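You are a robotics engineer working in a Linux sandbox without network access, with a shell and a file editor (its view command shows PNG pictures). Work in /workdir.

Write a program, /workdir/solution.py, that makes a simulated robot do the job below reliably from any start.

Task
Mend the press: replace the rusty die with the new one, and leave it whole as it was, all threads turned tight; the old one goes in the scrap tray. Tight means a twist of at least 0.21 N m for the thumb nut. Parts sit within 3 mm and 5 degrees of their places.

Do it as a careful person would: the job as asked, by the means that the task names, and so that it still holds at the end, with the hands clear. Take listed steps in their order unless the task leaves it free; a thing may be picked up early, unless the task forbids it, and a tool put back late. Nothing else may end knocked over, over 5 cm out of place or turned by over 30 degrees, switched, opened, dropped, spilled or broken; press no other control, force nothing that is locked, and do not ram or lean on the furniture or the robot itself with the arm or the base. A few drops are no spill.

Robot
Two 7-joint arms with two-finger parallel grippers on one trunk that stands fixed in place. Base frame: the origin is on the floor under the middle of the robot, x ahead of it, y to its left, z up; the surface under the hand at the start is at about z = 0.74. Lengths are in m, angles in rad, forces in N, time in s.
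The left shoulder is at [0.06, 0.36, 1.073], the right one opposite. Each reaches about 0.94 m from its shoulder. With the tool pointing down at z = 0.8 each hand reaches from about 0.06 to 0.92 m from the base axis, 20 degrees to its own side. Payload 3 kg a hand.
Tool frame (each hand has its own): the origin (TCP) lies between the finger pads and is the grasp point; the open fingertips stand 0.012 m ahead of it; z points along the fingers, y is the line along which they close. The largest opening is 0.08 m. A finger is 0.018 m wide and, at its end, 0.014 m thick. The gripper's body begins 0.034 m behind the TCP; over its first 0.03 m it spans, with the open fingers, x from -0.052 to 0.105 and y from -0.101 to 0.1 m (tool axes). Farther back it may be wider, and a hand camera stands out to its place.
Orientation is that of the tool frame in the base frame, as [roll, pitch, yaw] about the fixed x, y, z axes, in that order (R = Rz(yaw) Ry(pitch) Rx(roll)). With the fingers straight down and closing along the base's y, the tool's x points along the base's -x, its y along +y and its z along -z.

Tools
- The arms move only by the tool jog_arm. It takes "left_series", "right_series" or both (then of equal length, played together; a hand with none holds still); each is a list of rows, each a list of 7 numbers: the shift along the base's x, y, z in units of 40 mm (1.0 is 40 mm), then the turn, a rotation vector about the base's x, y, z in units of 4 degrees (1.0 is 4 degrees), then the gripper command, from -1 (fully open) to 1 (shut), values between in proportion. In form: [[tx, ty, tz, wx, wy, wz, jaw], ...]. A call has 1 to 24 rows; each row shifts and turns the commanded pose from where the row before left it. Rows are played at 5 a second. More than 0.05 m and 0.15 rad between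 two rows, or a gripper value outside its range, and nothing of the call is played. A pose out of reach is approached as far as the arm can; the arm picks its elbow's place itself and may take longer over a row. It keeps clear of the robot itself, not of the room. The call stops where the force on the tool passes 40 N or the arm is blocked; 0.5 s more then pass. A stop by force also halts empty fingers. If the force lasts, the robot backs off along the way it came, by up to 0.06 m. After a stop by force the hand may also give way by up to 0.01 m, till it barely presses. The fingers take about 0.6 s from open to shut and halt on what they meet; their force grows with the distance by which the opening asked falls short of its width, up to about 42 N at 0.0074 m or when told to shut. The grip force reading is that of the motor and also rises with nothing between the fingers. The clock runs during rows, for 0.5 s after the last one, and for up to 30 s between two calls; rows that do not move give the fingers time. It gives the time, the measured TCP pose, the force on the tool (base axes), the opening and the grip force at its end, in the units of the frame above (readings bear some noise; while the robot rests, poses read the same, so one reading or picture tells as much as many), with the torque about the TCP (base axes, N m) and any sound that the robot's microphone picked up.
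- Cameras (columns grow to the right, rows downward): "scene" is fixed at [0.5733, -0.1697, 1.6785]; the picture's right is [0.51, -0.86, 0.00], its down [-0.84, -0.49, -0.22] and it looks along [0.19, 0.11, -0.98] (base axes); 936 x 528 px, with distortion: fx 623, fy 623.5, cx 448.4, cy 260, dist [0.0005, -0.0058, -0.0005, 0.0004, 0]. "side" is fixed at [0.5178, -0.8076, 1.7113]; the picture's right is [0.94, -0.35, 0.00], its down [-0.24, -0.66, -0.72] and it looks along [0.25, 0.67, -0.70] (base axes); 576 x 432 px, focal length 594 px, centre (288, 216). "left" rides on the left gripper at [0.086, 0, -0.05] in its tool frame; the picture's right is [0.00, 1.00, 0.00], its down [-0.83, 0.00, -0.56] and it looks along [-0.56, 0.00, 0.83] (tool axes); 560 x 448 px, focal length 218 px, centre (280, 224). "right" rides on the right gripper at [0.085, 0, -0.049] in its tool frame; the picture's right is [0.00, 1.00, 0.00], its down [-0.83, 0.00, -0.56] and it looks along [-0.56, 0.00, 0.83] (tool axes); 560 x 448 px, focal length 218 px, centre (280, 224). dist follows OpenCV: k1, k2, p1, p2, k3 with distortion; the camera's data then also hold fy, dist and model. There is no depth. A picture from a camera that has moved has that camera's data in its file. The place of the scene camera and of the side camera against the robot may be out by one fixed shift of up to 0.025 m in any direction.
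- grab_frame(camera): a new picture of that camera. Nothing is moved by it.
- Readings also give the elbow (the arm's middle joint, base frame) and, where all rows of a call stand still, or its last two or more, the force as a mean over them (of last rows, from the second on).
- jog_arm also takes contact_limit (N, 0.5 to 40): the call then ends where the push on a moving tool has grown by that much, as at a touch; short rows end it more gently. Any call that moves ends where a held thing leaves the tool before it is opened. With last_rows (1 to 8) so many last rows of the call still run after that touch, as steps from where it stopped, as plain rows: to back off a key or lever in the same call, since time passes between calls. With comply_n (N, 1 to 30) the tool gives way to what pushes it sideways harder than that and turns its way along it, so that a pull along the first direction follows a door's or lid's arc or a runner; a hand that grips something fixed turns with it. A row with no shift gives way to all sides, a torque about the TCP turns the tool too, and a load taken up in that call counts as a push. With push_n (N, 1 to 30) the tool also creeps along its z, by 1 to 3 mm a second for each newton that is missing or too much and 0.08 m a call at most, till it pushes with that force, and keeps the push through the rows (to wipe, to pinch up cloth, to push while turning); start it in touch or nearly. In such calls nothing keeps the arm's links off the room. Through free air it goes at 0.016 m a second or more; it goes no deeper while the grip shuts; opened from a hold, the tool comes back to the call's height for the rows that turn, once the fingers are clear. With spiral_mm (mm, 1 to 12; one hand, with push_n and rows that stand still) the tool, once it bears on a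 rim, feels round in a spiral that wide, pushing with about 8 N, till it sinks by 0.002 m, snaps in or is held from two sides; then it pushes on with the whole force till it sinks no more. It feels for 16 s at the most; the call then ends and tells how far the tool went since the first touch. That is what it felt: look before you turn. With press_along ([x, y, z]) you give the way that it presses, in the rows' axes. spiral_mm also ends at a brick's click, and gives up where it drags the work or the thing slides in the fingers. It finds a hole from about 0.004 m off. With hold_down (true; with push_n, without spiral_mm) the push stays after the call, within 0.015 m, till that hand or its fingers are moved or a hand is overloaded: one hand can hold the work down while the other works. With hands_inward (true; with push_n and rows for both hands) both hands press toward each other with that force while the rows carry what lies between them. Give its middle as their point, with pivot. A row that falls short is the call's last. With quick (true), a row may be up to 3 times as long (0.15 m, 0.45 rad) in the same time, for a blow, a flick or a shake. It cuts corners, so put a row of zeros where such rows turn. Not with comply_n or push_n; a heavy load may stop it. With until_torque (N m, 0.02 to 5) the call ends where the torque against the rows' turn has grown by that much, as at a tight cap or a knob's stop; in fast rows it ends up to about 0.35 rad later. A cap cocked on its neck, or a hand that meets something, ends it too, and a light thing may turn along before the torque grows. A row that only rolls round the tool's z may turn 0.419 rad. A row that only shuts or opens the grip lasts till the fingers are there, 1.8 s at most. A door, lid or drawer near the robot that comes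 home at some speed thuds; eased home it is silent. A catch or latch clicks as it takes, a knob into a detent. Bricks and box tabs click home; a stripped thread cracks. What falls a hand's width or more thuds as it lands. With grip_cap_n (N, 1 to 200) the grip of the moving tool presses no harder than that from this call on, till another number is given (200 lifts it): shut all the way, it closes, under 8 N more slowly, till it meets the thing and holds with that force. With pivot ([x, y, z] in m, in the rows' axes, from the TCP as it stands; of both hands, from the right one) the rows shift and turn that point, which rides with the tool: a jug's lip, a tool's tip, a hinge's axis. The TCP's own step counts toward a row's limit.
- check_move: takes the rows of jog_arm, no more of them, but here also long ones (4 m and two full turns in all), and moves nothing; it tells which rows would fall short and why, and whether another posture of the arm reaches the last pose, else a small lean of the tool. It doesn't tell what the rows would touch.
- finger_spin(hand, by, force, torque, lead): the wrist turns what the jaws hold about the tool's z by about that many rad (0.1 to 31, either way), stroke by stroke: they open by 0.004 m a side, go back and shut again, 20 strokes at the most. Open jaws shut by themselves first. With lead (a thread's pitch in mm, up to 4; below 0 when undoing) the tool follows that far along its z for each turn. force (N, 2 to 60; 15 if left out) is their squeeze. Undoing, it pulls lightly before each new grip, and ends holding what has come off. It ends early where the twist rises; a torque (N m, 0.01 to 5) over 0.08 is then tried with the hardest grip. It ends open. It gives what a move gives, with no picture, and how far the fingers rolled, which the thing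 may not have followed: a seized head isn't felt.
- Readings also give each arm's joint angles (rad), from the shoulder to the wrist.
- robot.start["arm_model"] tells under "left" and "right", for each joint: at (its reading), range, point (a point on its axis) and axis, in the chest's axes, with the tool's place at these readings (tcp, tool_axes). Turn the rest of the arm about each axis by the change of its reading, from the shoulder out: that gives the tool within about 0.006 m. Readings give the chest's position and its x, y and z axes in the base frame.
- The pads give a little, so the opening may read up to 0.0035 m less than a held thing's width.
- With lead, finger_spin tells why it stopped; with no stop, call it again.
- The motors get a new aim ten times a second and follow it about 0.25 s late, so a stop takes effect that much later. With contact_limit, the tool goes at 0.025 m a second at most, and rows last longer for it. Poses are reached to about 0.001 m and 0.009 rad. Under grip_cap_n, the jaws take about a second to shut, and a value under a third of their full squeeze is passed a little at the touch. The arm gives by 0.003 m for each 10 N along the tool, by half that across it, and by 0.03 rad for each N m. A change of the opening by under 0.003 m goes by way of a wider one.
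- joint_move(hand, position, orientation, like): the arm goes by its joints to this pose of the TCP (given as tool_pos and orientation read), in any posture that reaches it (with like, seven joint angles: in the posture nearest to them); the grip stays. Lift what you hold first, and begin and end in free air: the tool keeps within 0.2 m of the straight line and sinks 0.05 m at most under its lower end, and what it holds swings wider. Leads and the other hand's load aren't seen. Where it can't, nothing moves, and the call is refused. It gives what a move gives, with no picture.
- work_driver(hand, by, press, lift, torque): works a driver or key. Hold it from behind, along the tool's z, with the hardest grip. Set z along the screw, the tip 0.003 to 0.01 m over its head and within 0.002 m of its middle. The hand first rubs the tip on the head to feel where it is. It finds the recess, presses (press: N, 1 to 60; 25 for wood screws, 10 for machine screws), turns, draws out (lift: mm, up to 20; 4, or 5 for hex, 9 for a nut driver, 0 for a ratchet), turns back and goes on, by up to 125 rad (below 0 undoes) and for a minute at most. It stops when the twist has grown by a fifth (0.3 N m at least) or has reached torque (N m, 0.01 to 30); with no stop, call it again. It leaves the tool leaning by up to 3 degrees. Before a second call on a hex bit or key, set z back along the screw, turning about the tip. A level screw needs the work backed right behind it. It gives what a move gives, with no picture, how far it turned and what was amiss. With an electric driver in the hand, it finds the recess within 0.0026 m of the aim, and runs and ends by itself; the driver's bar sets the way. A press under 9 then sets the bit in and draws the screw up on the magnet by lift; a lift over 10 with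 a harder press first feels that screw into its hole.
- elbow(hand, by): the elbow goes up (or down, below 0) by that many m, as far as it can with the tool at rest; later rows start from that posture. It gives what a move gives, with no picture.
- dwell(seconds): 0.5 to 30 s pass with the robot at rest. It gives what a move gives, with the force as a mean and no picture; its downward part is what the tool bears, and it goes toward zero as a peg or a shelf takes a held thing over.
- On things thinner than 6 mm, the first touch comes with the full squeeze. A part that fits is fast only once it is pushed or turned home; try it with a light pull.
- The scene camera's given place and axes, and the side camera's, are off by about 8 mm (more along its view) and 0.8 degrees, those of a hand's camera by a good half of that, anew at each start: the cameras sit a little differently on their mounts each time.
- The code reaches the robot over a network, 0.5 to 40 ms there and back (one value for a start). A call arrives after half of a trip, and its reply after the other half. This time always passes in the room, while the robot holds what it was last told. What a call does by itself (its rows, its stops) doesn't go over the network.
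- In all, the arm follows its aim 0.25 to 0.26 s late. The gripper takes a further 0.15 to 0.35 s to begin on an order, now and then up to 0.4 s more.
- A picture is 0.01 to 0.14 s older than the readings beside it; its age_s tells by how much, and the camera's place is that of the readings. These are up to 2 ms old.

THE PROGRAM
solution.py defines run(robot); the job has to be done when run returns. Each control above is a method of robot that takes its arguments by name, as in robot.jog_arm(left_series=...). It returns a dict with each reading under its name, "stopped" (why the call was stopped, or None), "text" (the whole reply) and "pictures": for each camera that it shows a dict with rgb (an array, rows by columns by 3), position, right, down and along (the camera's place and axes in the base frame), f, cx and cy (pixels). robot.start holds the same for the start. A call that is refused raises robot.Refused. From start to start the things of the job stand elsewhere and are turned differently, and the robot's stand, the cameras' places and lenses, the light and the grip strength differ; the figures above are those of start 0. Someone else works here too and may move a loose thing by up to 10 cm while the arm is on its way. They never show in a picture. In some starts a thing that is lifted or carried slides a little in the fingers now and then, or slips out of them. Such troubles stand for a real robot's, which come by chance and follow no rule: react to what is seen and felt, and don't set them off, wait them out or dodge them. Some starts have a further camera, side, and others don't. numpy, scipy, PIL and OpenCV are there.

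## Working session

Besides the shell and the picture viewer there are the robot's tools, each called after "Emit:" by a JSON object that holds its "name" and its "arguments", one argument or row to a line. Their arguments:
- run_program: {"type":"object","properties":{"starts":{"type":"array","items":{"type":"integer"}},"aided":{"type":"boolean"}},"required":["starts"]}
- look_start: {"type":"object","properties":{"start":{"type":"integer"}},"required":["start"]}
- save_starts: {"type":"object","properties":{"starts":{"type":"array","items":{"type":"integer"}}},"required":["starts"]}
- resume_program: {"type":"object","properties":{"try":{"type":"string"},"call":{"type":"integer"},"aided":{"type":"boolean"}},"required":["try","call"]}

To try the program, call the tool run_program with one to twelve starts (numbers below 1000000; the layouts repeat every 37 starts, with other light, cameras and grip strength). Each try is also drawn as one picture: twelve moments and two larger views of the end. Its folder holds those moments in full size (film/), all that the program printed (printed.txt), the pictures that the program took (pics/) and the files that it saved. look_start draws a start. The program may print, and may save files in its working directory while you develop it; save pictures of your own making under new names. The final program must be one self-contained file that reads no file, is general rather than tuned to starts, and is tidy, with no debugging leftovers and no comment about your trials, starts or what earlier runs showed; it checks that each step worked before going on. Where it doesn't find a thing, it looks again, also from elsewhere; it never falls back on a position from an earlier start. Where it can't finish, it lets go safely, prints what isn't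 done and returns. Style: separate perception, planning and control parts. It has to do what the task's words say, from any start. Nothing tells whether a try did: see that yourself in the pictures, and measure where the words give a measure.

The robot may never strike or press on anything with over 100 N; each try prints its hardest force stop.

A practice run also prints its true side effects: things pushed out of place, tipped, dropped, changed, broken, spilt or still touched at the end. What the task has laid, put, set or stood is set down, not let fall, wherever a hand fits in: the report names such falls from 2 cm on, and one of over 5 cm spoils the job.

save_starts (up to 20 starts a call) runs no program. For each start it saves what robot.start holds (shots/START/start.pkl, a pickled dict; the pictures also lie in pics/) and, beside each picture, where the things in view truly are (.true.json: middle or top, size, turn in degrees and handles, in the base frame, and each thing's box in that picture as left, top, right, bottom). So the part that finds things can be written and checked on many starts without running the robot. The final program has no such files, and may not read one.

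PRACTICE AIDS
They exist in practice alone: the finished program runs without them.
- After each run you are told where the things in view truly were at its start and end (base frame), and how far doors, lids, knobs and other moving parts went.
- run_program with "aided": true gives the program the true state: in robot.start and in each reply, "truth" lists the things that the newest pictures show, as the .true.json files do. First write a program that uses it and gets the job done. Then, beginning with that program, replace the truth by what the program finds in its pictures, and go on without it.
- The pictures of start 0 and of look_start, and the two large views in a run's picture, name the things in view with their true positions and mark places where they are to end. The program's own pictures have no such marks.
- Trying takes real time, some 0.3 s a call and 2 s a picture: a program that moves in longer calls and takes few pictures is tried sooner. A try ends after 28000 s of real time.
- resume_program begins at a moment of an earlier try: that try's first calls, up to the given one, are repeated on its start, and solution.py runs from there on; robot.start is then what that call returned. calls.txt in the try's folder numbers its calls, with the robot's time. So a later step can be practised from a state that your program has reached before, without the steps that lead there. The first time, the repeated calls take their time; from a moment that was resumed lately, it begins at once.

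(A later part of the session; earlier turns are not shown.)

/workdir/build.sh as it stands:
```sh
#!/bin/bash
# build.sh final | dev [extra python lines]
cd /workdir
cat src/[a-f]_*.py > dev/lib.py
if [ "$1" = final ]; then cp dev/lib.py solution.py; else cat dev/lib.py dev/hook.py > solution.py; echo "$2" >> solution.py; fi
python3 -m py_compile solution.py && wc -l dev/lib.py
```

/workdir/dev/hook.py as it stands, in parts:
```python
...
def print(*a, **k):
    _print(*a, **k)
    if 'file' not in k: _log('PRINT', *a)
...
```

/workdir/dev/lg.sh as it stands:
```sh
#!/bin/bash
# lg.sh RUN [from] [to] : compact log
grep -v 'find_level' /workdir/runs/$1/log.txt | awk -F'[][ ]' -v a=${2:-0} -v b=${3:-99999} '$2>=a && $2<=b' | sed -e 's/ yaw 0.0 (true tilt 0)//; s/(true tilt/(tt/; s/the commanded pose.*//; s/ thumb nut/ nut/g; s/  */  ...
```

View /workdir/dev/m1025.png

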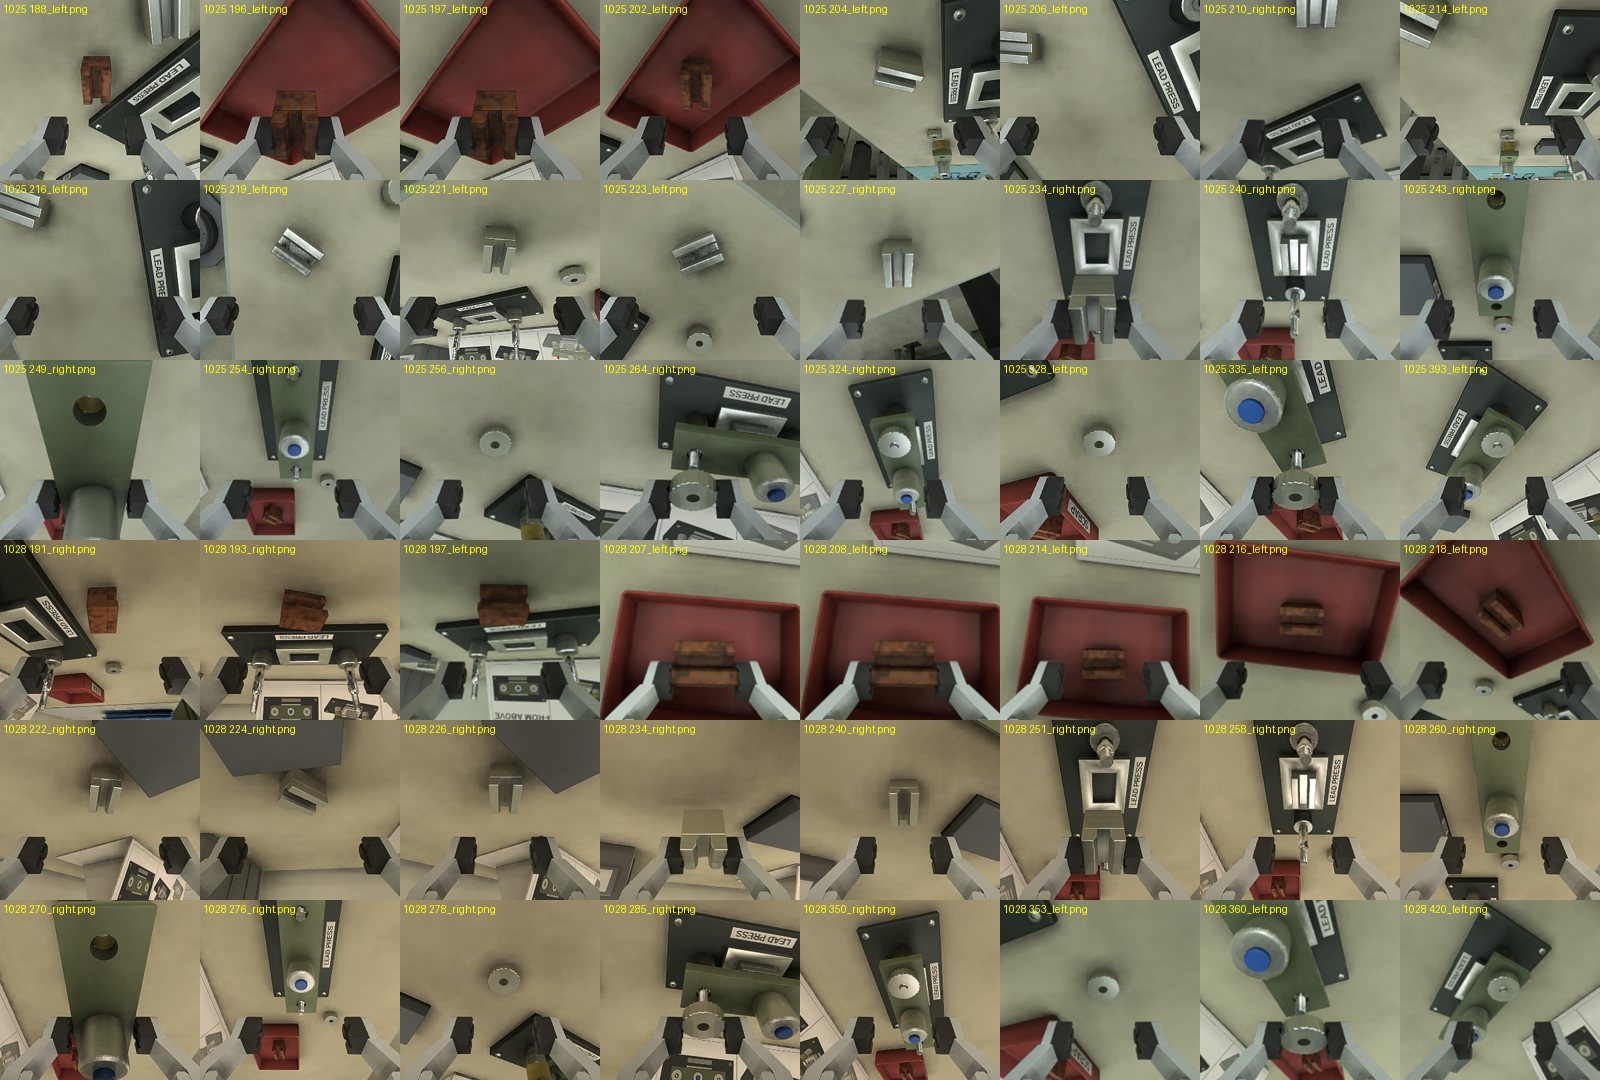

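View /workdir/runs/049_start1035/film.png

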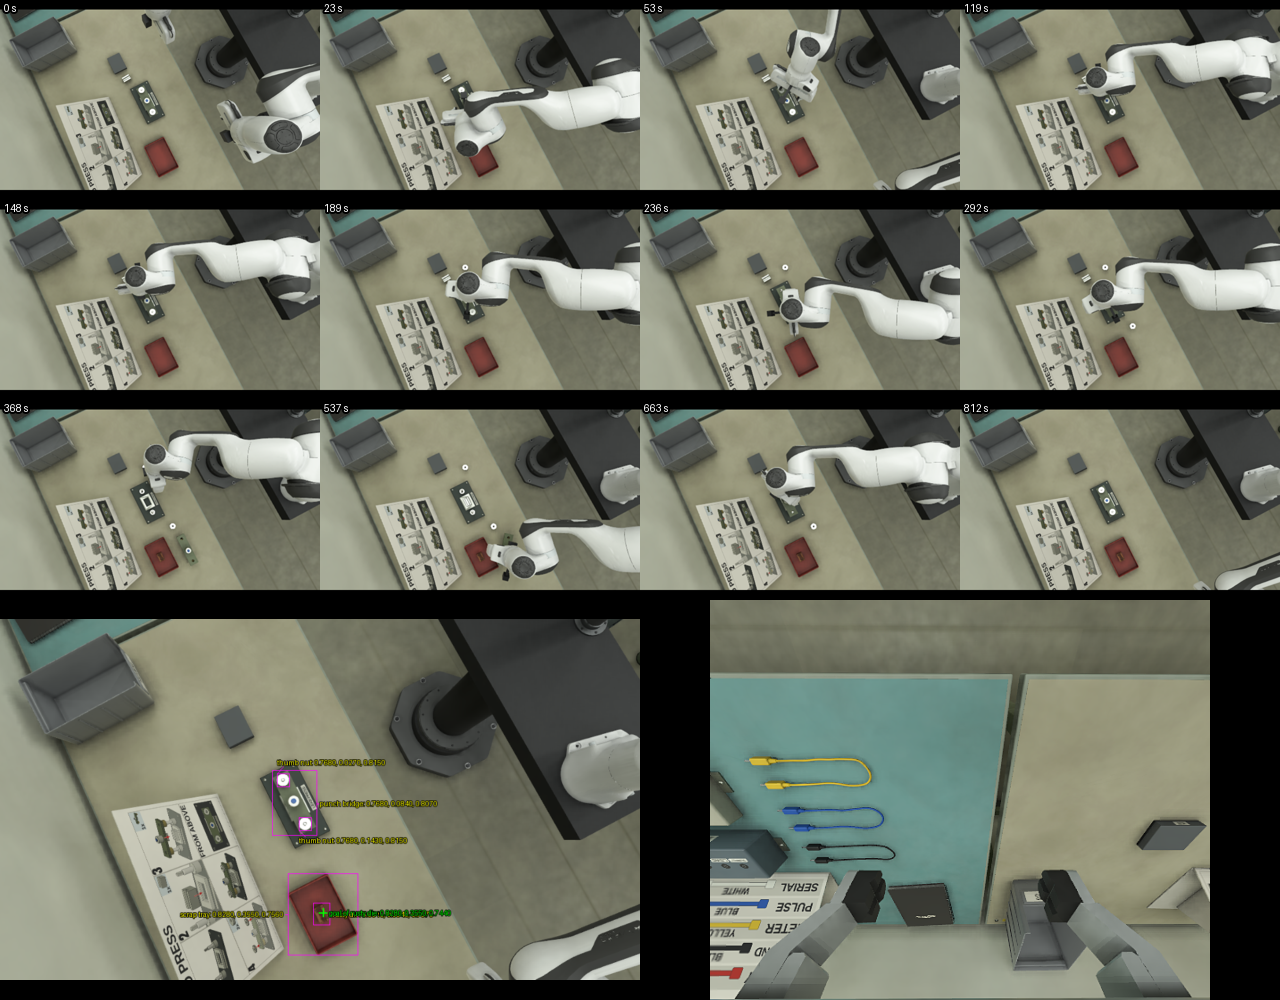

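Emit:
{"name": "run_program", "arguments": {
  "starts": [1036,1038,1041,1042,1049,1058,1060,1061,1067,1071,1073,1078]
}}

```text
start 1036: the program ran to its end; ended at 786 s after 485 calls; force stops 0; side effects: none; picture: runs/050_start1036/film.png
truly, at the start (base frame, m): new die middle [0.838, -0.217, 0.758], turned -125.0 degrees; punch bridge middle [0.768, -0.115, 0.807], turned -90.0 degrees; thumb nut middle [0.768, -0.057, 0.815], turned -90.0 degrees; thumb nut middle [0.768, -0.173, 0.815], turned -90.0 degrees; rusty die middle [0.768, -0.115, 0.765], turned -90.0 degrees; former scrap top [0.828, 0.155, 0.744], turned -90.0 degrees; scrap tray middle [0.828, 0.155, 0.756], turned -90.0 degrees; kitting block middle [0.818, -0.365, 0.749], turned -90.0 degrees
truly, at the end (base frame, m): new die middle [0.768, -0.116, 0.765], turned -90.0 degrees; punch bridge middle [0.768, -0.115, 0.807], turned -90.0 degrees; thumb nut middle [0.768, -0.057, 0.815], turned -30.0 degrees; thumb nut middle [0.768, -0.173, 0.815], turned -101.0 degrees; rusty die middle [0.828, 0.155, 0.757], turned -110.0 degrees; former scrap top [0.828, 0.155, 0.744], turned -90.0 degrees; kitting block middle [0.818, -0.365, 0.749], turned -90.0 degrees
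Trouble: the new die does not come to stand upright.
Trouble: the new die does not come to stand upright.
Done: the new die is in, both nuts are tight, and the rusty die is in the scrap tray.

start 1038: the program ran to its end; ended at 686 s after 373 calls; force stops 0; side effects: none; picture: runs/050_start1038/film.png
truly, at the start (base frame, m): new die middle [0.742, -0.233, 0.771], turned -89.0 degrees; punch bridge middle [0.768, 0.035, 0.807], turned -90.0 degrees; thumb nut middle [0.768, 0.093, 0.815], turned -90.0 degrees; thumb nut middle [0.768, -0.023, 0.815], turned -90.0 degrees; rusty die middle [0.768, 0.035, 0.765], turned -90.0 degrees; former scrap top [0.828, 0.305, 0.744], turned -90.0 degrees; kitting block middle [0.767, -0.196, 0.749], turned -98.0 degrees; scrap tray middle [0.828, 0.305, 0.756], turned -90.0 degrees
truly, at the end (base frame, m): new die middle [0.768, 0.034, 0.765], turned 90.0 degrees; punch bridge middle [0.768, 0.035, 0.807], turned -90.0 degrees; thumb nut middle [0.768, 0.093, 0.815], turned -93.0 degrees; thumb nut middle [0.768, -0.023, 0.815], turned -119.0 degrees; rusty die middle [0.828, 0.304, 0.757], turned -90.0 degrees; former scrap top [0.828, 0.305, 0.744], turned -90.0 degrees; scrap tray middle [0.828, 0.305, 0.756], turned -90.0 degrees
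Done: the new die is in, both nuts are tight, and the rusty die is in the scrap tray.

start 1041: the program ran to its end; ended at 682 s after 385 calls; force stops 0; side effects: none; picture: runs/050_start1041/film.png
truly, at the start (base frame, m): new die middle [0.862, 0.002, 0.753], turned 91.0 degrees; punch bridge middle [0.768, -0.065, 0.807], turned -90.0 degrees; thumb nut middle [0.768, -0.007, 0.815], turned -90.0 degrees; thumb nut middle [0.768, -0.123, 0.815], turned -90.0 degrees; rusty die middle [0.768, -0.065, 0.765], turned -90.0 degrees; former scrap top [0.828, 0.205, 0.744], turned -90.0 degrees; scrap tray middle [0.828, 0.205, 0.756], turned -90.0 degrees
truly, at the end (base frame, m): new die middle [0.768, -0.065, 0.765], turned -90.0 degrees; punch bridge middle [0.768, -0.065, 0.807], turned -90.0 degrees; thumb nut middle [0.768, -0.007, 0.815], turned -110.0 degrees; thumb nut middle [0.768, -0.123, 0.815], turned -38.0 degrees; rusty die middle [0.826, 0.205, 0.757], turned -90.0 degrees; former scrap top [0.828, 0.205, 0.744], turned -90.0 degrees; kitting block middle [0.818, -0.315, 0.749], turned -90.0 degrees
Done: the new die is in, both nuts are tight, and the rusty die is in the scrap tray.

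start 1042: the program ran to its end; ended at 753 s after 426 calls; force stops 0; side effects: none; picture: runs/050_start1042/film.png
truly, at the start (base frame, m): new die middle [0.876, -0.146, 0.753], turned 53.0 degrees; punch bridge middle [0.768, -0.115, 0.807], turned -90.0 degrees; thumb nut middle [0.768, -0.057, 0.815], turned -90.0 degrees; thumb nut middle [0.768, -0.173, 0.815], turned -90.0 degrees; rusty die middle [0.768, -0.115, 0.765], turned -90.0 degrees; former scrap top [0.828, 0.155, 0.744], turned -90.0 degrees; scrap tray middle [0.828, 0.155, 0.756], turned -90.0 degrees; kitting block middle [0.818, -0.365, 0.749], turned -90.0 degrees
truly, at the end (base frame, m): new die middle [0.768, -0.115, 0.765], turned 90.0 degrees; punch bridge middle [0.768, -0.115, 0.807], turned -90.0 degrees; thumb nut middle [0.768, -0.057, 0.815], turned -73.0 degrees; thumb nut middle [0.768, -0.173, 0.815], turned 76.0 degrees; rusty die middle [0.828, 0.154, 0.757], turned -131.0 degrees; former scrap top [0.828, 0.155, 0.744], turned -90.0 degrees; kitting block middle [0.818, -0.365, 0.749], turned -90.0 degrees
Trouble: the right thumb nut slipped out of the fingers.
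Done: the new die is in, both nuts are tight, and the rusty die is in the scrap tray.

start 1049: the program ran to its end; ended at 653 s after 353 calls; force stops 0; side effects: none; picture: runs/050_start1049/film.png
truly, at the start (base frame, m): new die middle [0.859, -0.068, 0.753], turned -164.0 degrees; punch bridge middle [0.768, 0.035, 0.807], turned -90.0 degrees; thumb nut middle [0.768, 0.093, 0.815], turned -90.0 degrees; thumb nut middle [0.768, -0.023, 0.815], turned -90.0 degrees; rusty die middle [0.768, 0.035, 0.765], turned -90.0 degrees; former scrap top [0.828, 0.305, 0.744], turned -90.0 degrees; kitting block middle [0.818, -0.215, 0.749], turned -90.0 degrees
truly, at the end (base frame, m): new die middle [0.768, 0.034, 0.765], turned 90.0 degrees; punch bridge middle [0.768, 0.035, 0.807], turned -90.0 degrees; thumb nut middle [0.768, 0.093, 0.815], turned -63.0 degrees; thumb nut middle [0.768, -0.023, 0.815], turned -93.0 degrees; rusty die middle [0.826, 0.306, 0.757], turned -90.0 degrees; former scrap top [0.828, 0.305, 0.744], turned -90.0 degrees; scrap tray middle [0.828, 0.305, 0.756], turned -90.0 degrees
Done: the new die is in, both nuts are tight, and the rusty die is in the scrap tray.

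start 1058: the program ran to its end; ended at 676 s after 370 calls; force stops 0; side effects: none; picture: runs/050_start1058/film.png
truly, at the start (base frame, m): new die middle [0.9, -0.315, 0.753], turned -160.0 degrees; punch bridge middle [0.768, -0.015, 0.807], turned -90.0 degrees; thumb nut middle [0.768, 0.043, 0.815], turned -90.0 degrees; thumb nut middle [0.768, -0.073, 0.815], turned -90.0 degrees; rusty die middle [0.768, -0.015, 0.765], turned -90.0 degrees; former scrap top [0.828, 0.255, 0.744], turned -90.0 degrees
truly, at the end (base frame, m): punch bridge middle [0.768, -0.015, 0.807], turned -90.0 degrees; thumb nut middle [0.768, 0.043, 0.815], turned -34.0 degrees; thumb nut middle [0.768, -0.073, 0.815], turned -93.0 degrees; rusty die middle [0.828, 0.255, 0.757], turned -92.0 degrees; former scrap top [0.828, 0.255, 0.744], turned -90.0 degrees
Trouble: the rusty die is not where it was.
Done: the new die is in, both nuts are tight, and the rusty die is in the scrap tray.

start 1060: the program ran to its end; ended at 757 s after 424 calls; force stops 0; side effects: none; picture: runs/050_start1060/film.png
truly, at the start (base frame, m): new die middle [0.841, -0.222, 0.753], turned -4.0 degrees; punch bridge middle [0.768, -0.215, 0.807], turned -90.0 degrees; thumb nut middle [0.768, -0.157, 0.815], turned -90.0 degrees; thumb nut middle [0.768, -0.273, 0.815], turned -90.0 degrees; rusty die middle [0.768, -0.215, 0.765], turned -90.0 degrees; former scrap top [0.828, 0.055, 0.744], turned -90.0 degrees
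truly, at the end (base frame, m): new die middle [0.768, -0.215, 0.765], turned 90.0 degrees; punch bridge middle [0.768, -0.215, 0.807], turned -90.0 degrees; thumb nut middle [0.768, -0.157, 0.815], turned -2.0 degrees; thumb nut middle [0.768, -0.273, 0.815], turned -140.0 degrees; rusty die middle [0.828, 0.021, 0.757], turned -120.0 degrees; former scrap top [0.828, 0.055, 0.744], turned -90.0 degrees; kitting block middle [0.818, -0.465, 0.749], turned -90.0 degrees
Trouble: the rusty die slipped out of the fingers.
Trouble: the rusty die slipped out of the fingers.
Trouble: the bridge slipped out of the fingers.
Trouble: the right thumb nut is not where it was.
Done: the new die is in, both nuts are tight, and the rusty die is in the scrap tray.

start 1061: the program ran to its end; ended at 687 s after 381 calls; force stops 0; side effects: none; picture: runs/050_start1061/film.png
truly, at the start (base frame, m): new die middle [0.851, 0.02, 0.753], turned -92.0 degrees; punch bridge middle [0.768, -0.015, 0.807], turned -90.0 degrees; thumb nut middle [0.768, 0.043, 0.815], turned -90.0 degrees; thumb nut middle [0.768, -0.073, 0.815], turned -90.0 degrees; rusty die middle [0.768, -0.015, 0.765], turned -90.0 degrees; former scrap top [0.828, 0.255, 0.744], turned -90.0 degrees; scrap tray middle [0.828, 0.255, 0.756], turned -90.0 degrees; kitting block middle [0.818, -0.265, 0.749], turned -90.0 degrees
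truly, at the end (base frame, m): punch bridge middle [0.768, -0.015, 0.807], turned -90.0 degrees; thumb nut middle [0.768, 0.043, 0.815], turned -76.0 degrees; thumb nut middle [0.768, -0.073, 0.815], turned -48.0 degrees; rusty die middle [0.826, 0.256, 0.757], turned -110.0 degrees; former scrap top [0.828, 0.255, 0.744], turned -90.0 degrees
Done: the new die is in, both nuts are tight, and the rusty die is in the scrap tray.

start 1067: the program ran to its end; ended at 662 s after 356 calls; force stops 0; side effects: none; picture: runs/050_start1067/film.png
truly, at the start (base frame, m): new die middle [0.837, -0.037, 0.76], turned -35.0 degrees; punch bridge middle [0.768, -0.115, 0.807], turned -90.0 degrees; thumb nut middle [0.768, -0.057, 0.815], turned -90.0 degrees; thumb nut middle [0.768, -0.173, 0.815], turned -90.0 degrees; rusty die middle [0.768, -0.115, 0.765], turned -90.0 degrees; former scrap top [0.828, 0.155, 0.744], turned -90.0 degrees; kitting block middle [0.818, -0.365, 0.749], turned -90.0 degrees
truly, at the end (base frame, m): new die middle [0.768, -0.116, 0.765], turned -90.0 degrees; punch bridge middle [0.768, -0.115, 0.807], turned -90.0 degrees; thumb nut middle [0.768, -0.057, 0.815], turned -66.0 degrees; thumb nut middle [0.768, -0.173, 0.815], turned -66.0 degrees; rusty die middle [0.828, 0.156, 0.757], turned -90.0 degrees; former scrap top [0.828, 0.155, 0.744], turned -90.0 degrees; kitting block middle [0.818, -0.365, 0.749], turned -90.0 degrees
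Trouble: the rusty die slipped out of the fingers.
Done: the new die is in, both nuts are tight, and the rusty die is in the scrap tray.

start 1071: the program ran to its end; ended at 695 s after 377 calls; force stops 0; side effects: none; picture: runs/050_start1071/film.png
truly, at the start (base frame, m): new die middle [0.825, -0.153, 0.771], turned 55.0 degrees; punch bridge middle [0.768, 0.035, 0.807], turned -90.0 degrees; thumb nut middle [0.768, 0.093, 0.815], turned -90.0 degrees; thumb nut middle [0.768, -0.023, 0.815], turned -90.0 degrees; rusty die middle [0.768, 0.035, 0.765], turned -90.0 degrees; former scrap top [0.828, 0.305, 0.744], turned -90.0 degrees; scrap tray middle [0.828, 0.305, 0.756], turned -90.0 degrees; kitting block middle [0.849, -0.117, 0.749], turned -73.0 degrees
truly, at the end (base frame, m): new die middle [0.768, 0.035, 0.765], turned -90.0 degrees; punch bridge middle [0.768, 0.035, 0.807], turned -90.0 degrees; thumb nut middle [0.768, 0.093, 0.815], turned -77.0 degrees; thumb nut middle [0.768, -0.023, 0.815], turned -91.0 degrees; rusty die middle [0.828, 0.306, 0.757], turned -90.0 degrees; former scrap top [0.828, 0.305, 0.744], turned -90.0 degrees; scrap tray middle [0.828, 0.305, 0.756], turned -90.0 degrees
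Trouble: the bridge slipped out of the fingers.
Done: the new die is in, both nuts are tight, and the rusty die is in the scrap tray.

start 1073: the program ran to its end; ended at 665 s after 375 calls; force stops 0; side effects: none; picture: runs/050_start1073/film.png
truly, at the start (base frame, m): new die middle [0.838, -0.217, 0.758], turned -125.0 degrees; punch bridge middle [0.768, -0.115, 0.807], turned -90.0 degrees; thumb nut middle [0.768, -0.057, 0.815], turned -90.0 degrees; thumb nut middle [0.768, -0.173, 0.815], turned -90.0 degrees; rusty die middle [0.768, -0.115, 0.765], turned -90.0 degrees; former scrap top [0.828, 0.155, 0.744], turned -90.0 degrees; scrap tray middle [0.828, 0.155, 0.756], turned -90.0 degrees
truly, at the end (base frame, m): new die middle [0.768, -0.116, 0.765], turned -90.0 degrees; punch bridge middle [0.768, -0.115, 0.807], turned -90.0 degrees; thumb nut middle [0.768, -0.057, 0.815], turned -12.0 degrees; thumb nut middle [0.768, -0.173, 0.815], turned -95.0 degrees; rusty die middle [0.827, 0.155, 0.757], turned -130.0 degrees; former scrap top [0.828, 0.155, 0.744], turned -90.0 degrees; kitting block middle [0.818, -0.365, 0.749], turned -90.0 degrees
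Done: the new die is in, both nuts are tight, and the rusty die is in the scrap tray.

start 1078: the program ran to its end; ended at 765 s after 430 calls; force stops 0; side effects: none; picture: runs/050_start1078/film.png
truly, at the start (base frame, m): new die middle [0.862, 0.002, 0.753], turned 91.0 degrees; punch bridge middle [0.768, -0.065, 0.807], turned -90.0 degrees; thumb nut middle [0.768, -0.007, 0.815], turned -90.0 degrees; thumb nut middle [0.768, -0.123, 0.815], turned -90.0 degrees; rusty die middle [0.768, -0.065, 0.765], turned -90.0 degrees; former scrap top [0.828, 0.205, 0.744], turned -90.0 degrees; kitting block middle [0.818, -0.315, 0.749], turned -90.0 degrees; scrap tray middle [0.828, 0.205, 0.756], turned -90.0 degrees
truly, at the end (base frame, m): new die middle [0.768, -0.065, 0.765], turned -90.0 degrees; punch bridge middle [0.768, -0.065, 0.807], turned -90.0 degrees; thumb nut middle [0.768, -0.007, 0.815], turned -83.0 degrees; thumb nut middle [0.768, -0.123, 0.815], turned -126.0 degrees; rusty die middle [0.828, 0.205, 0.757], turned -89.0 degrees; former scrap top [0.828, 0.205, 0.744], turned -90.0 degrees; kitting block middle [0.818, -0.315, 0.749], turned -90.0 degrees
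Trouble: the rusty die slipped out of the fingers.
Trouble: the new die slipped out of the fingers.
Trouble: the new die slipped out of the fingers.
Done: the new die is in, both nuts are tight, and the rusty die is in the scrap tray.
```

```bash
cd /workdir && cat > dev/mont.py <<'E'
import sys,glob
from PIL import Image, ImageDraw
run,a,b=sys.argv[1],int(sys.argv[2]),int(sys.argv[3])
fs=[f for f in sorted(glob.glob(f'runs/{run}/pics/*.png')) if a<=int(f.split('/')[-1][:3])<=b][:48]
W,H,N=200,180,8
im=Image.new('RGB',(W*N,H*((len(fs)+N-1)//N)))
for i,f in enumerate(fs):
    p=Image.open(f).convert('RGB'); w,h=p.size
    p=p.crop((w//2-120,h//2-70,w//2+120,h//2+146)).resize((W,H)); ImageDraw.Draw(p).text((3,3),f.split('/')[-1],fill=(255,255,0))
    im.paste(p,(W*(i%N),H*(i//N)))
im.save(sys.argv[4])
E
python3 dev/mont.py 050_start1036 200 400 dev/m1036.png; python3 dev/mont.py 050_start1042 255 500 dev/m1042.png
```

```text
(no output)
```

View /workdir/dev/m1036.png

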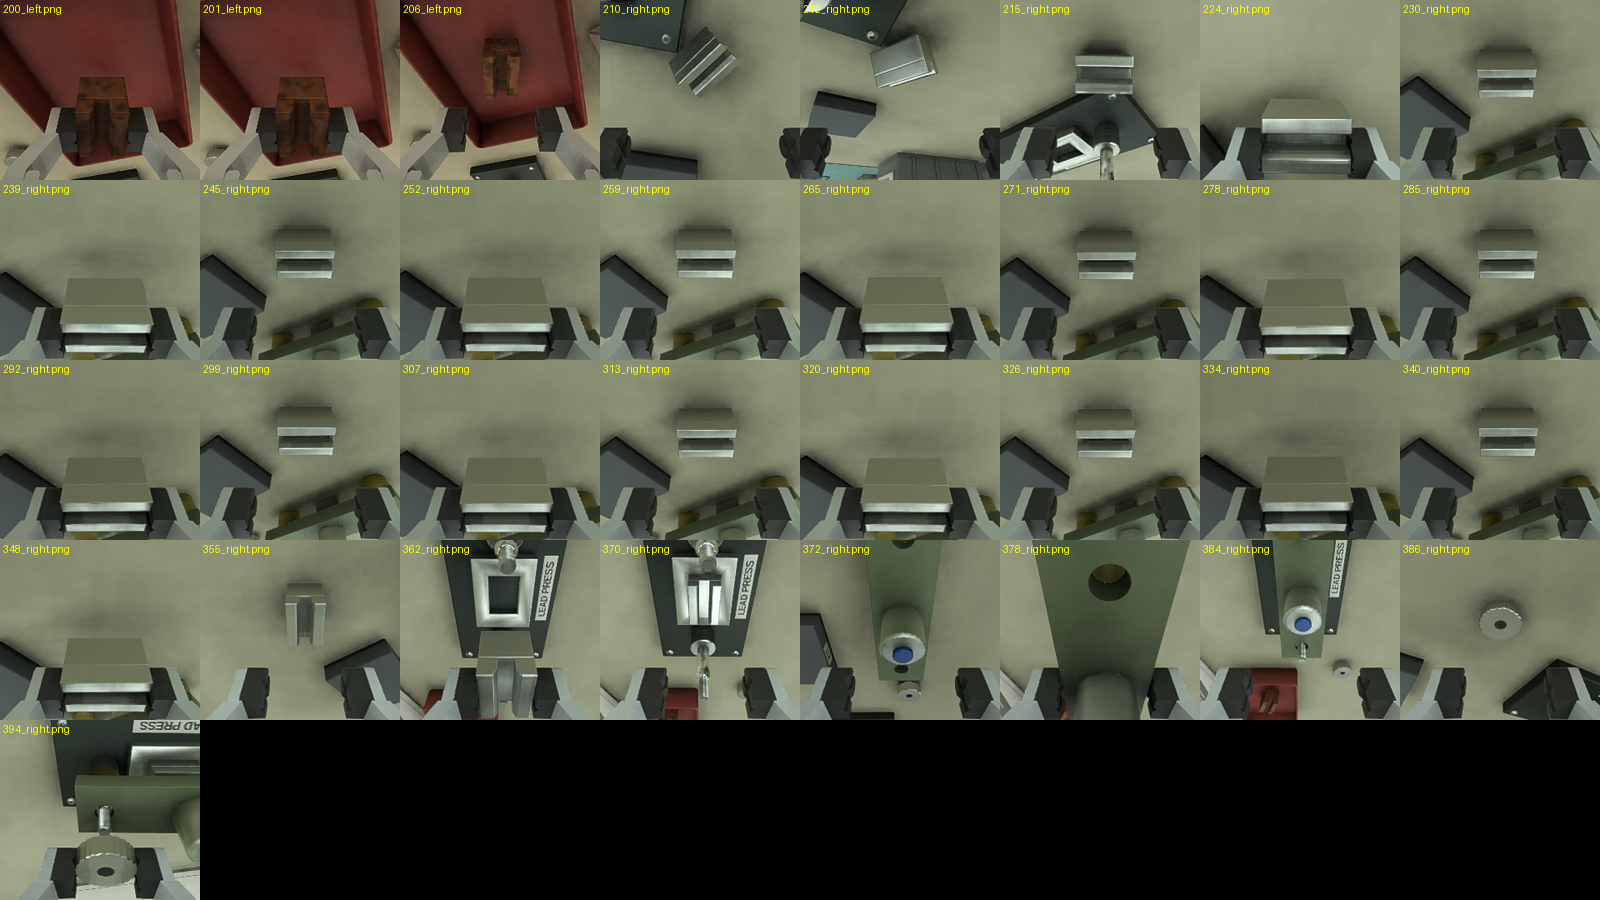

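View /workdir/dev/m1042.png

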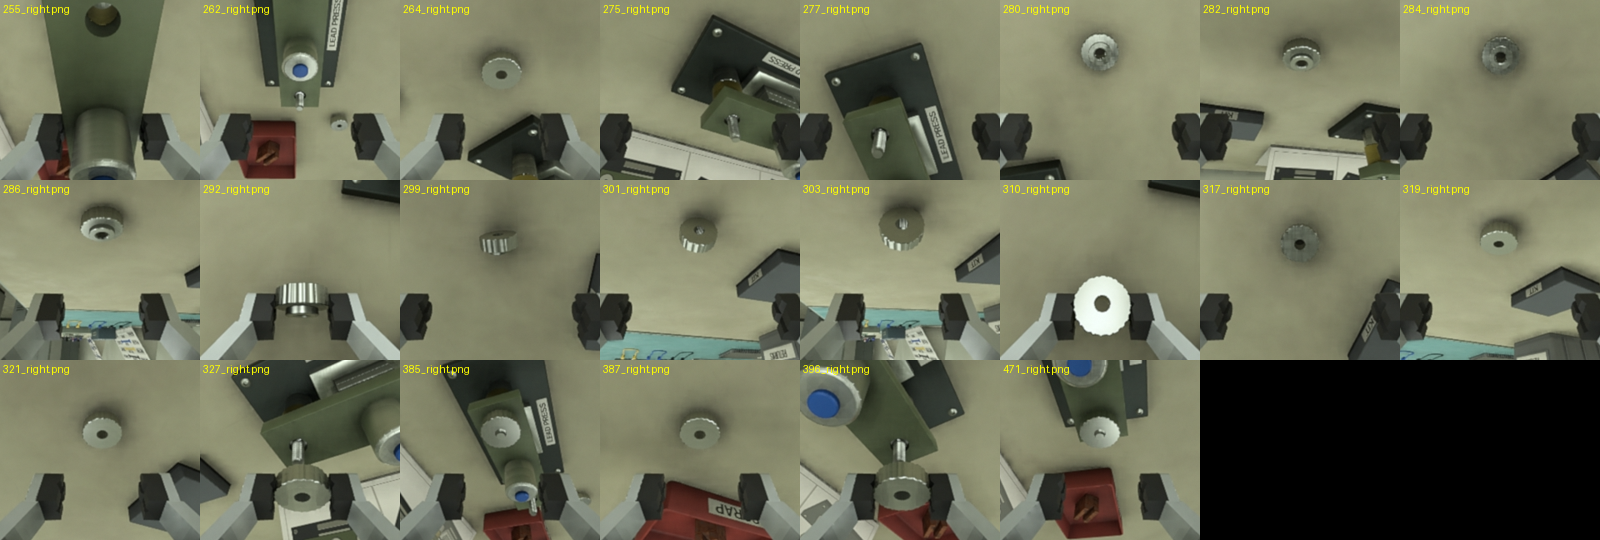

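```bash
cd /workdir && ./build.sh dev && cat dev/evalq.py | head -50; ls dev
```

```text
2129 dev/lib.py
from util import *
import multiprocessing as mp, os
cv2.setNumThreads(1)
def truth_of(q,near):
    n=q['part'].name; n={'bridge':'punch bridge'}.get(n,'thumb nut' if 'nut' in n else n)
    c=[x for x in q['truth'] if x['name']==n]
    return min(c,key=lambda x:np.linalg.norm(np.array(x['centre'])-near)) if c else None
def one(f):
    q=load_query(f); part=q['part']; vs=q['views']; t=time.time()
    if f.endswith('rec.pkl'):
        r=recognise(part,vs,q['others'],q['surface'],q['places'].astype(float),[Pose(*s) for s in q['seats']],min(q['count'],2)); near=q['places'].mean(0)
    elif f.endswith('held.pkl'):
        held=Pose(*q['held']); m=find_held(part,vs[0],held); r=[Match(vs[0].hand.pose@m.pose,m.score)]; near=r[0].pose.p
    else:
        vs[0].cover(q['others']); r=[rated(part.shape,refine(part.shape,Pose(*q['pose']),vs,ON_A_PLANE),vs)]; near=r[0].pose.p
    s='%-28s %-9s %d'%(f[5:-4].replace('_start','/'),part.name[-9:],len(vs))
    if not r: x=truth_of(q,near); return s+' NONE true %s'%(x and (x['centre'],x['tilt']),)
    m=r[0]; mid=m.pose.outward((part.shape.low+part.shape.high)/2); x=truth_of(q,mid)
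    if x is None: return s+' %.2f NOTRUTH %s'%(m.score,mid)
    e=(mid-x['centre'])*1000; bad=np.linalg.norm(e)>3.5 or abs(m.pose.tilt-x['tilt'])>5
    return s+' %.2f/%.2f err %s tilt %.0f/%s %s %.1fs %s'%(m.score,m.rival,e.round(1),m.pose.tilt,x['tilt'],[round(float(k.score),2) for k in r[1:]] or '',time.time()-t,'BAD' if bad else '')
if __name__=='__main__':
    with mp.Pool(2) as p:
        for s in p.imap(one,sys.argv[1:]): print(s,flush=True)
base.py
dims.py
e1.py
e10.py
e11.py
e12.py
e13.py
e2.py
e3.py
e4.py
e5.py
e6.py
e7.py
e8.py
e9.py
ed.py
evalq.py
exp_place.py
final_v1.py
final_v2.py
fitdims.py
grid.py
hook.py
lg.sh
lib.py
lib_035.py
lib_before_wb.py
lib_old.py
m1004.png
m1016.png
m1025.png
m1036.png
m1042.png
mont.py
mv.sh
sum.sh
summ.py
t1.py
t10.py
t11.py
t12.py
t13.py
t14.py
t15.py
t16.py
t17.py
t2.py
t20.py
t21.py
t22.py
t23.py
t24.py
t25.py
t26.py
t27.py
t28.py
t29.py
t3.py
t4.py
t40.py
t41.py
t42.py
t43.py
t44.py
t5.py
t6.py
t7.py
t8.py
t9.py
util.py
x_show.py
```

Emit:
{"name": "run_program", "arguments": {
  "starts": [1036],
  "aided": true
}}

```text
start 1036: the program ran to its end; ended at 658 s after 375 calls; force stops 0; side effects: none; picture: runs/051_start1036/film.png
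truly, at the start (base frame, m): new die middle [0.838, -0.217, 0.758], turned -125.0 degrees; punch bridge middle [0.768, -0.115, 0.807], turned -90.0 degrees; thumb nut middle [0.768, -0.057, 0.815], turned -90.0 degrees; thumb nut middle [0.768, -0.173, 0.815], turned -90.0 degrees; rusty die middle [0.768, -0.115, 0.765], turned -90.0 degrees; former scrap top [0.828, 0.155, 0.744], turned -90.0 degrees; scrap tray middle [0.828, 0.155, 0.756], turned -90.0 degrees; kitting block middle [0.818, -0.365, 0.749], turned -90.0 degrees
truly, at the end (base frame, m): new die middle [0.768, -0.115, 0.765], turned -90.0 degrees; punch bridge middle [0.768, -0.115, 0.807], turned -90.0 degrees; thumb nut middle [0.768, -0.057, 0.815], turned -79.0 degrees; thumb nut middle [0.768, -0.173, 0.815], turned -32.0 degrees; rusty die middle [0.827, 0.154, 0.757], turned -130.0 degrees; former scrap top [0.828, 0.155, 0.744], turned -90.0 degrees; kitting block middle [0.818, -0.365, 0.749], turned -90.0 degrees
Done: the new die is in, both nuts are tight, and the rusty die is in the scrap tray.
```

```bash
cd /workdir && ./build.sh final && cmp solution.py dev/final_v2.py && echo "final restored"; dev/lg.sh 051_start1036 125 235; ls runs/051_start1036/state*; cat dev/util.py; cat dev/exp_place.py | head -60
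```

```text
2129 dev/lib.py
final restored
[126 264s] ===== set_aside ['bridge'] real 164
[133 276s] best_placing bridge [0.708 -0.4301 0.7772] att [0. -0. -270.] tilt 0 yaw -0 
[135 281s] find_held bridge 0.56 d [-0. -0.4 -0.5] ang 0.0 [0.7078 -0.4308 0.8053] yaw 0.1 tilt 0.1 ERR [-0.2 -0.8 0.3] yaw 0.1 (tt 0) 
[139 286s] ===== set_aside ['right nut'] real 181
[139 286s] ===== set_aside ['left nut'] real 181
[139 286s] ===== scrap [] real 181
[145 295s] best_placing None 
[145 295s] best_placing None 
[145 295s] best_placing rusty die [0.6756 -0.1029 0.7662] att [0. -0. 51.] tilt 0 yaw -39 
[147 298s] find_held rusty die 0.56 d [0. 0.1 -1. ] ang 0.0 [0.6784 -0.1002 0.7847] yaw -39.8 tilt 0.1 ERR [-0.6 -0.2 1.7] yaw 0.2 (tt 0) 
[154 312s] confirm rusty die 0.58 gap 1.0 mm 0.9 deg [0.6788 -0.0997 0.7537] yaw -40.1 tilt 0.0 ERR [0.8 -0.7 0.7] yaw -0.1 (tt 0)
[160 319s] best_placing rusty die [0.8242 0.1515 0.7701] att [0. -0. 50.] tilt 0 yaw -40 
[163 323s] find_held rusty die 0.52 d [0. -0.8 0.3] ang 0.0 [0.8278 0.1561 0.7864] yaw -39.9 tilt 0.4 ERR [0.8 0.1 0.4] yaw 0.1 (tt 0) 
[168 328s] confirm rusty die 0.50 gap 0.6 mm 0.1 deg [0.8274 0.1538 0.7577] yaw -40.0 tilt 0.0 ERR [0.4 -0.2 0.7] yaw -0.0 (tt 0)
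[168 328s] ===== put_back ['new die'] real 203
[173 337s] recognise new die [171, 173] 0.57/0.46 [0.8376 -0.2172 0.7574] yaw -34.8 tilt 28.0 ERR [-0.4 -0.2 -0.6] yaw 0.2 (tt 30) (4.3s)
[173 337s] best_any_grasp new die right w 0.040 att [-3. -4. 145.] room 0.0160 spare 0.017 
[176 349s] confirm new die 0.58 gap 0.5 mm 0.2 deg [0.8375 -0.2167 0.7574] yaw -34.6 tilt 28.0 ERR [-0.5 0.3 -0.6] yaw 0.4 (tt 30)
[181 355s] best_placing new die [0.7512 -0.2707 0.7645] att [3. -33. -174.] tilt 0 yaw 6 
[183 358s] find_held new die 0.52 d [0. -0.6 0.1] ang 0.0 [0.7574 -0.2693 0.7848] yaw 5.6 tilt 0.3 ERR [-0.6 -0.3 -0.2] yaw -0.4 (tt 2) 
[189 367s] confirm new die 0.66 gap 0.7 mm 0.5 deg [0.7582 -0.2682 0.7537] yaw 6.2 tilt 0.0 ERR [0.2 -0.2 0.7] yaw 0.2 (tt 0)
[198 378s] find_held new die 0.58 d [0. -0.4 -0.2] ang 0.0 [0.7686 -0.1142 0.8372] yaw 0.4 tilt 0.3 ERR [-0.4 -0.2 0.2] yaw 0.4 (tt 1) 
[206 391s] confirm new die 0.58 gap 0.5 mm 0.4 deg [0.768 -0.1161 0.7657] yaw 0.5 tilt 0.0 ERR [-0. -1.1 0.7] yaw 0.5 (tt 0)
[206 391s] ===== put_back ['bridge'] real 240
[208 394s] confirm bridge 0.69 gap 1.2 mm 0.2 deg [0.7098 -0.4309 0.7732] yaw -0.1 tilt 0.0 ERR [-0.2 0.1 0.2] yaw -0.1 (tt 0)
[215 405s] find_held bridge 0.52 d [0. -1. 0.] ang 0.0 [0.7691 -0.1154 0.8677] yaw 0.2 tilt 0.0 ERR [0.1 -0.4 -0.3] yaw 0.2 (tt 0) 
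[222 414s] confirm bridge 0.68 gap 0.4 mm 0.2 deg [0.7676 -0.1156 0.8072] yaw -0.1 tilt 0.0 ERR [-0.4 -0.6 0.2] yaw -0.1 (tt 0)
[222 414s] ===== fasten ['right nut'] real 257
[224 417s] confirm right nut 0.54 gap 0.8 mm 0.0 deg [0.698 -0.2891 0.7472] yaw -90.6 tilt 0.0 ERR [-0. -0.1 0.2]
[232 427s] find_held right nut 0.53 d [0. -0.1 -0.9] ang 0.0 [0.7689 -0.1736 0.8403] yaw -60.2 tilt 0.2 ERR [-0.1 -0.6 1.3] 
runs/051_start1036/state0000.pkl
runs/051_start1036/state0027.pkl
runs/051_start1036/state0075.pkl
runs/051_start1036/state0126.pkl
runs/051_start1036/state0139.pkl
runs/051_start1036/state0168.pkl
runs/051_start1036/state0206.pkl
runs/051_start1036/state0222.pkl
runs/051_start1036/state0296.pkl
import json,glob,pickle,time,cv2,numpy as np,sys
sys.path.insert(0,'/workdir/dev')
np.set_printoptions(precision=4,suppress=True,linewidth=170)
def pic(f):
    j=json.load(open(f[:-4]+'.json')); j['rgb']=cv2.imread(f)[...,::-1]; return j
def draw(view,items,scale=2,crop=None,label=''):
    im=np.clip(view.rgb[...,::-1],0,255).astype(np.uint8); im=cv2.resize(im,None,fx=scale,fy=scale,interpolation=cv2.INTER_CUBIC)
    cols=[(0,0,255),(255,0,0),(0,200,0),(255,0,255),(0,255,255),(255,255,0)]
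    cen=None
    for k,(shape,pose) in enumerate(items):
        px=view.outline(shape,pose,True)[1]
        if cen is None: cen=(view.project(pose.outward((shape.low+shape.high)/2))[0]*scale).astype(int)
        for p in px: cv2.circle(im,(int(((p[0]+.5)*scale-.5)*16),int(((p[1]+.5)*scale-.5)*16)),16,cols[k%6],-1,cv2.LINE_AA,4)
    if crop:
        im=cv2.copyMakeBorder(im,crop,crop,crop,crop,0); cen=np.clip(cen,0,np.array(im.shape[1::-1])-2*crop); im=im[cen[1]+crop//2:cen[1]+crop//2+crop,cen[0]+crop//2:cen[0]+crop//2+crop].copy()
    cv2.putText(im,label,(4,16),0,0.5,(0,255,255),2)
    return im
def sheet(ims,cols,out='/workdir/view/g.png'):
    ims=list(ims); h=max(i.shape[0] for i in ims); w=max(i.shape[1] for i in ims)
    ims=[cv2.copyMakeBorder(i,0,h-i.shape[0],0,w-i.shape[1],0) for i in ims]
    while len(ims)%cols: ims.append(np.zeros_like(ims[0]))
    cv2.imwrite(out,np.vstack([np.hstack(ims[i:i+cols]) for i in range(0,len(ims),cols)]))
import lib
from lib import *
def load_view(run,n,eye=None):
    vs=sorted(glob.glob(f'{run}/v[0-9]*.pkl')); fs=sorted((f for f in glob.glob(f'{run}/pics/*.png') if not f.split('/')[-1].startswith('000_')),key=lambda f:int(f.split('/')[-1].split('_')[0]))
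    f=fs[vs.index(f'{run}/v{n:04d}.pkl')-len(vs)]; r=pickle.load(open(f'{run}/v{n:04d}.pkl','rb'))
    hand=None if r['hand'] is None else Thing('hand',hand_shape(round(r['hand'][2]*1000)),Pose(*r['hand'][:2]))
    v=View(pic(f),Mount(Pose(*r['mount'][:2]),*r['mount'][2:]),hand); v.n=n; v.truth=r['truth']; v.cam=f.split('_')[-1][:-4]
    if eye is not None: v.eye=eye; v.cover([])
    return v
def things_by_name():
    b=Bench(); return {t.name:t for t in [b.press,b.tray,b.block,*b.nuts,b.bridge,b.rusty_die,b.new_die]}
def load_query(f):
    q=pickle.load(open(f,'rb')); run=f.rsplit('/',1)[0]; T=things_by_name()
    q['views']=[load_view(run,n,Pose(p,R)) for n,p,R in q['views']]; q['part']=T[q['part']]
    for n,p,R in q['others']: T[n].pose=Pose(p,R)
    q['others']=[T[n] for n,_,_ in q['others']]
    if q['kind']=='rec':
        st=pickle.load(open(sorted(glob.glob(run+'/state*.pkl'))[-1],'rb')); S=q['surface']=Surface.__new__(Surface); S.__dict__.update(st['surface'])
        if not hasattr(S,'level'): S.level=st['level']; S.plain=ndimage.binary_erosion(S.open,iterations=4); S.open=ndimage.binary_erosion(S.open,iterations=1)
    return q
def true_pose(truth,name,shape,near=None):
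    name={'bridge':'punch bridge'}.get(name,'thumb nut' if 'nut' in name else name)
    c=[x for x in truth if x['name']==name]
    if not c: return None
    x=min(c,key=lambda x:0 if near is None else np.linalg.norm(np.array(x['centre'])-near))
    p=Pose(np.array(x['centre'])-(shape.low+shape.high)/2,turn('z',x['yaw']+90)); p.true_tilt=x['tilt']; return p
def put_at(job, part, arm, spot):
    b,h=job.bench,job.handler
    h.fetch(part,arm); ob=b.obstacles(); best=[]
    out=arm.reach.middle_yaw(spot)+45*arm.reach.sign
    for lean in (5,10,15,20):
        for swing in (0,25,-25,50,-50):
            for yaw in range(0,360,10):
                R=turn('z',out+swing)@turn('y',-lean)@turn('z',yaw)@DOWNWARD; Rp=R@arm.held.R
                pose=Pose(spot-UP*(part.shape.surface(0.003)@Rp[2]).min()+UP*0.002,Rp); tool=pose@arm.held.inverse()
                if arm.reach.allows(tool): best.append((min(ob.hand_gap(tool.raised(z),arm.width+0.01) for z in (0,0.02,0.04))-lean*1e-4,tool))
    g,tool=max(best,key=lambda x:x[0]); _log('PUT',g,arm.reach.attitude(tool))
    job.crew.travel(arm,tool.raised(0.05)); arm.move(tool.raised(0.015),step=0.01); arm.feel(tool,3)
    arm.let_go(); arm.spread(arm.width+0.01); arm.move(arm.tool.raised(0.06),step=0.01); part.sure=False
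    job.lookout.locate(part)
```

```bash
cd /workdir && python3 - <<'E'
import json,glob,numpy as np
for f in sorted(glob.glob('runs/050_start1036/pics/*_right.json')):
    n=int(f.split('/')[-1][:3])
    if 160<=n<=375:
        d=json.load(open(f)); r=np.array(d['right']); print(n,np.round(d['position'],4),'right yaw %.1f'%np.degrees(np.arctan2(r[1],r[0])), np.round(d['along'],2))
E
```

```text
170 [ 0.7091 -0.5138  0.8591] right yaw 179.8 [ 0.    0.56 -0.83]
183 [ 0.6207 -0.1679  0.8473] right yaw 139.9 [ 0.36  0.43 -0.83]
210 [ 0.8329 -0.182   0.895 ] right yaw 10.4 [ 0.04 -0.24 -0.97]
212 [ 0.7911 -0.1193  0.8512] right yaw 25.6 [ 0.33 -0.68 -0.65]
215 [ 0.9083 -0.2667  0.8734] right yaw -124.5 [-0.45  0.33 -0.83]
224 [ 0.8512 -0.5023  0.8828] right yaw -126.0 [-0.04  0.03 -1.  ]
230 [ 0.8913 -0.5259  0.8684] right yaw -125.6 [-0.45  0.32 -0.83]
239 [ 0.8908 -0.5285  0.8472] right yaw -125.2 [-0.46  0.33 -0.82]
245 [ 0.8882 -0.5281  0.8661] right yaw -125.4 [-0.46  0.33 -0.83]
252 [ 0.8904 -0.5283  0.849 ] right yaw -125.4 [-0.46  0.33 -0.83]
259 [ 0.8896 -0.5269  0.8671] right yaw -125.4 [-0.46  0.33 -0.83]
265 [ 0.8886 -0.5295  0.8476] right yaw -126.2 [-0.46  0.33 -0.83]
271 [ 0.8903 -0.5283  0.8671] right yaw -126.2 [-0.45  0.33 -0.83]
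278 [ 0.8898 -0.5304  0.8469] right yaw -127.1 [-0.45  0.34 -0.83]
285 [ 0.8875 -0.528   0.8661] right yaw -127.1 [-0.45  0.34 -0.83]
292 [ 0.8875 -0.5316  0.8491] right yaw -127.5 [-0.45  0.34 -0.83]
299 [ 0.8885 -0.5293  0.8692] right yaw -127.5 [-0.45  0.34 -0.82]
307 [ 0.8858 -0.5298  0.8506] right yaw -127.7 [-0.44  0.34 -0.83]
313 [ 0.8873 -0.5299  0.8665] right yaw -127.7 [-0.45  0.35 -0.82]
320 [ 0.8891 -0.5305  0.8488] right yaw -127.2 [-0.45  0.33 -0.83]
326 [ 0.8874 -0.5288  0.8678] right yaw -127.2 [-0.45  0.33 -0.83]
334 [ 0.8863 -0.5305  0.8471] right yaw -128.3 [-0.44  0.35 -0.83]
340 [ 0.8874 -0.5286  0.8691] right yaw -128.4 [-0.44  0.34 -0.83]
348 [ 0.8874 -0.5418  0.849 ] right yaw -128.7 [-0.44  0.35 -0.83]
355 [ 0.7646 -0.557   0.8675] right yaw 141.3 [ 0.35  0.44 -0.83]
362 [ 0.7683 -0.2047  0.9017] right yaw -179.9 [ 0.    0.56 -0.83]
370 [ 0.7685 -0.205   0.9045] right yaw -179.8 [ 0.    0.56 -0.83]
372 [ 0.7075 -0.5144  0.8791] right yaw 179.8 [-0.    0.56 -0.83]
```

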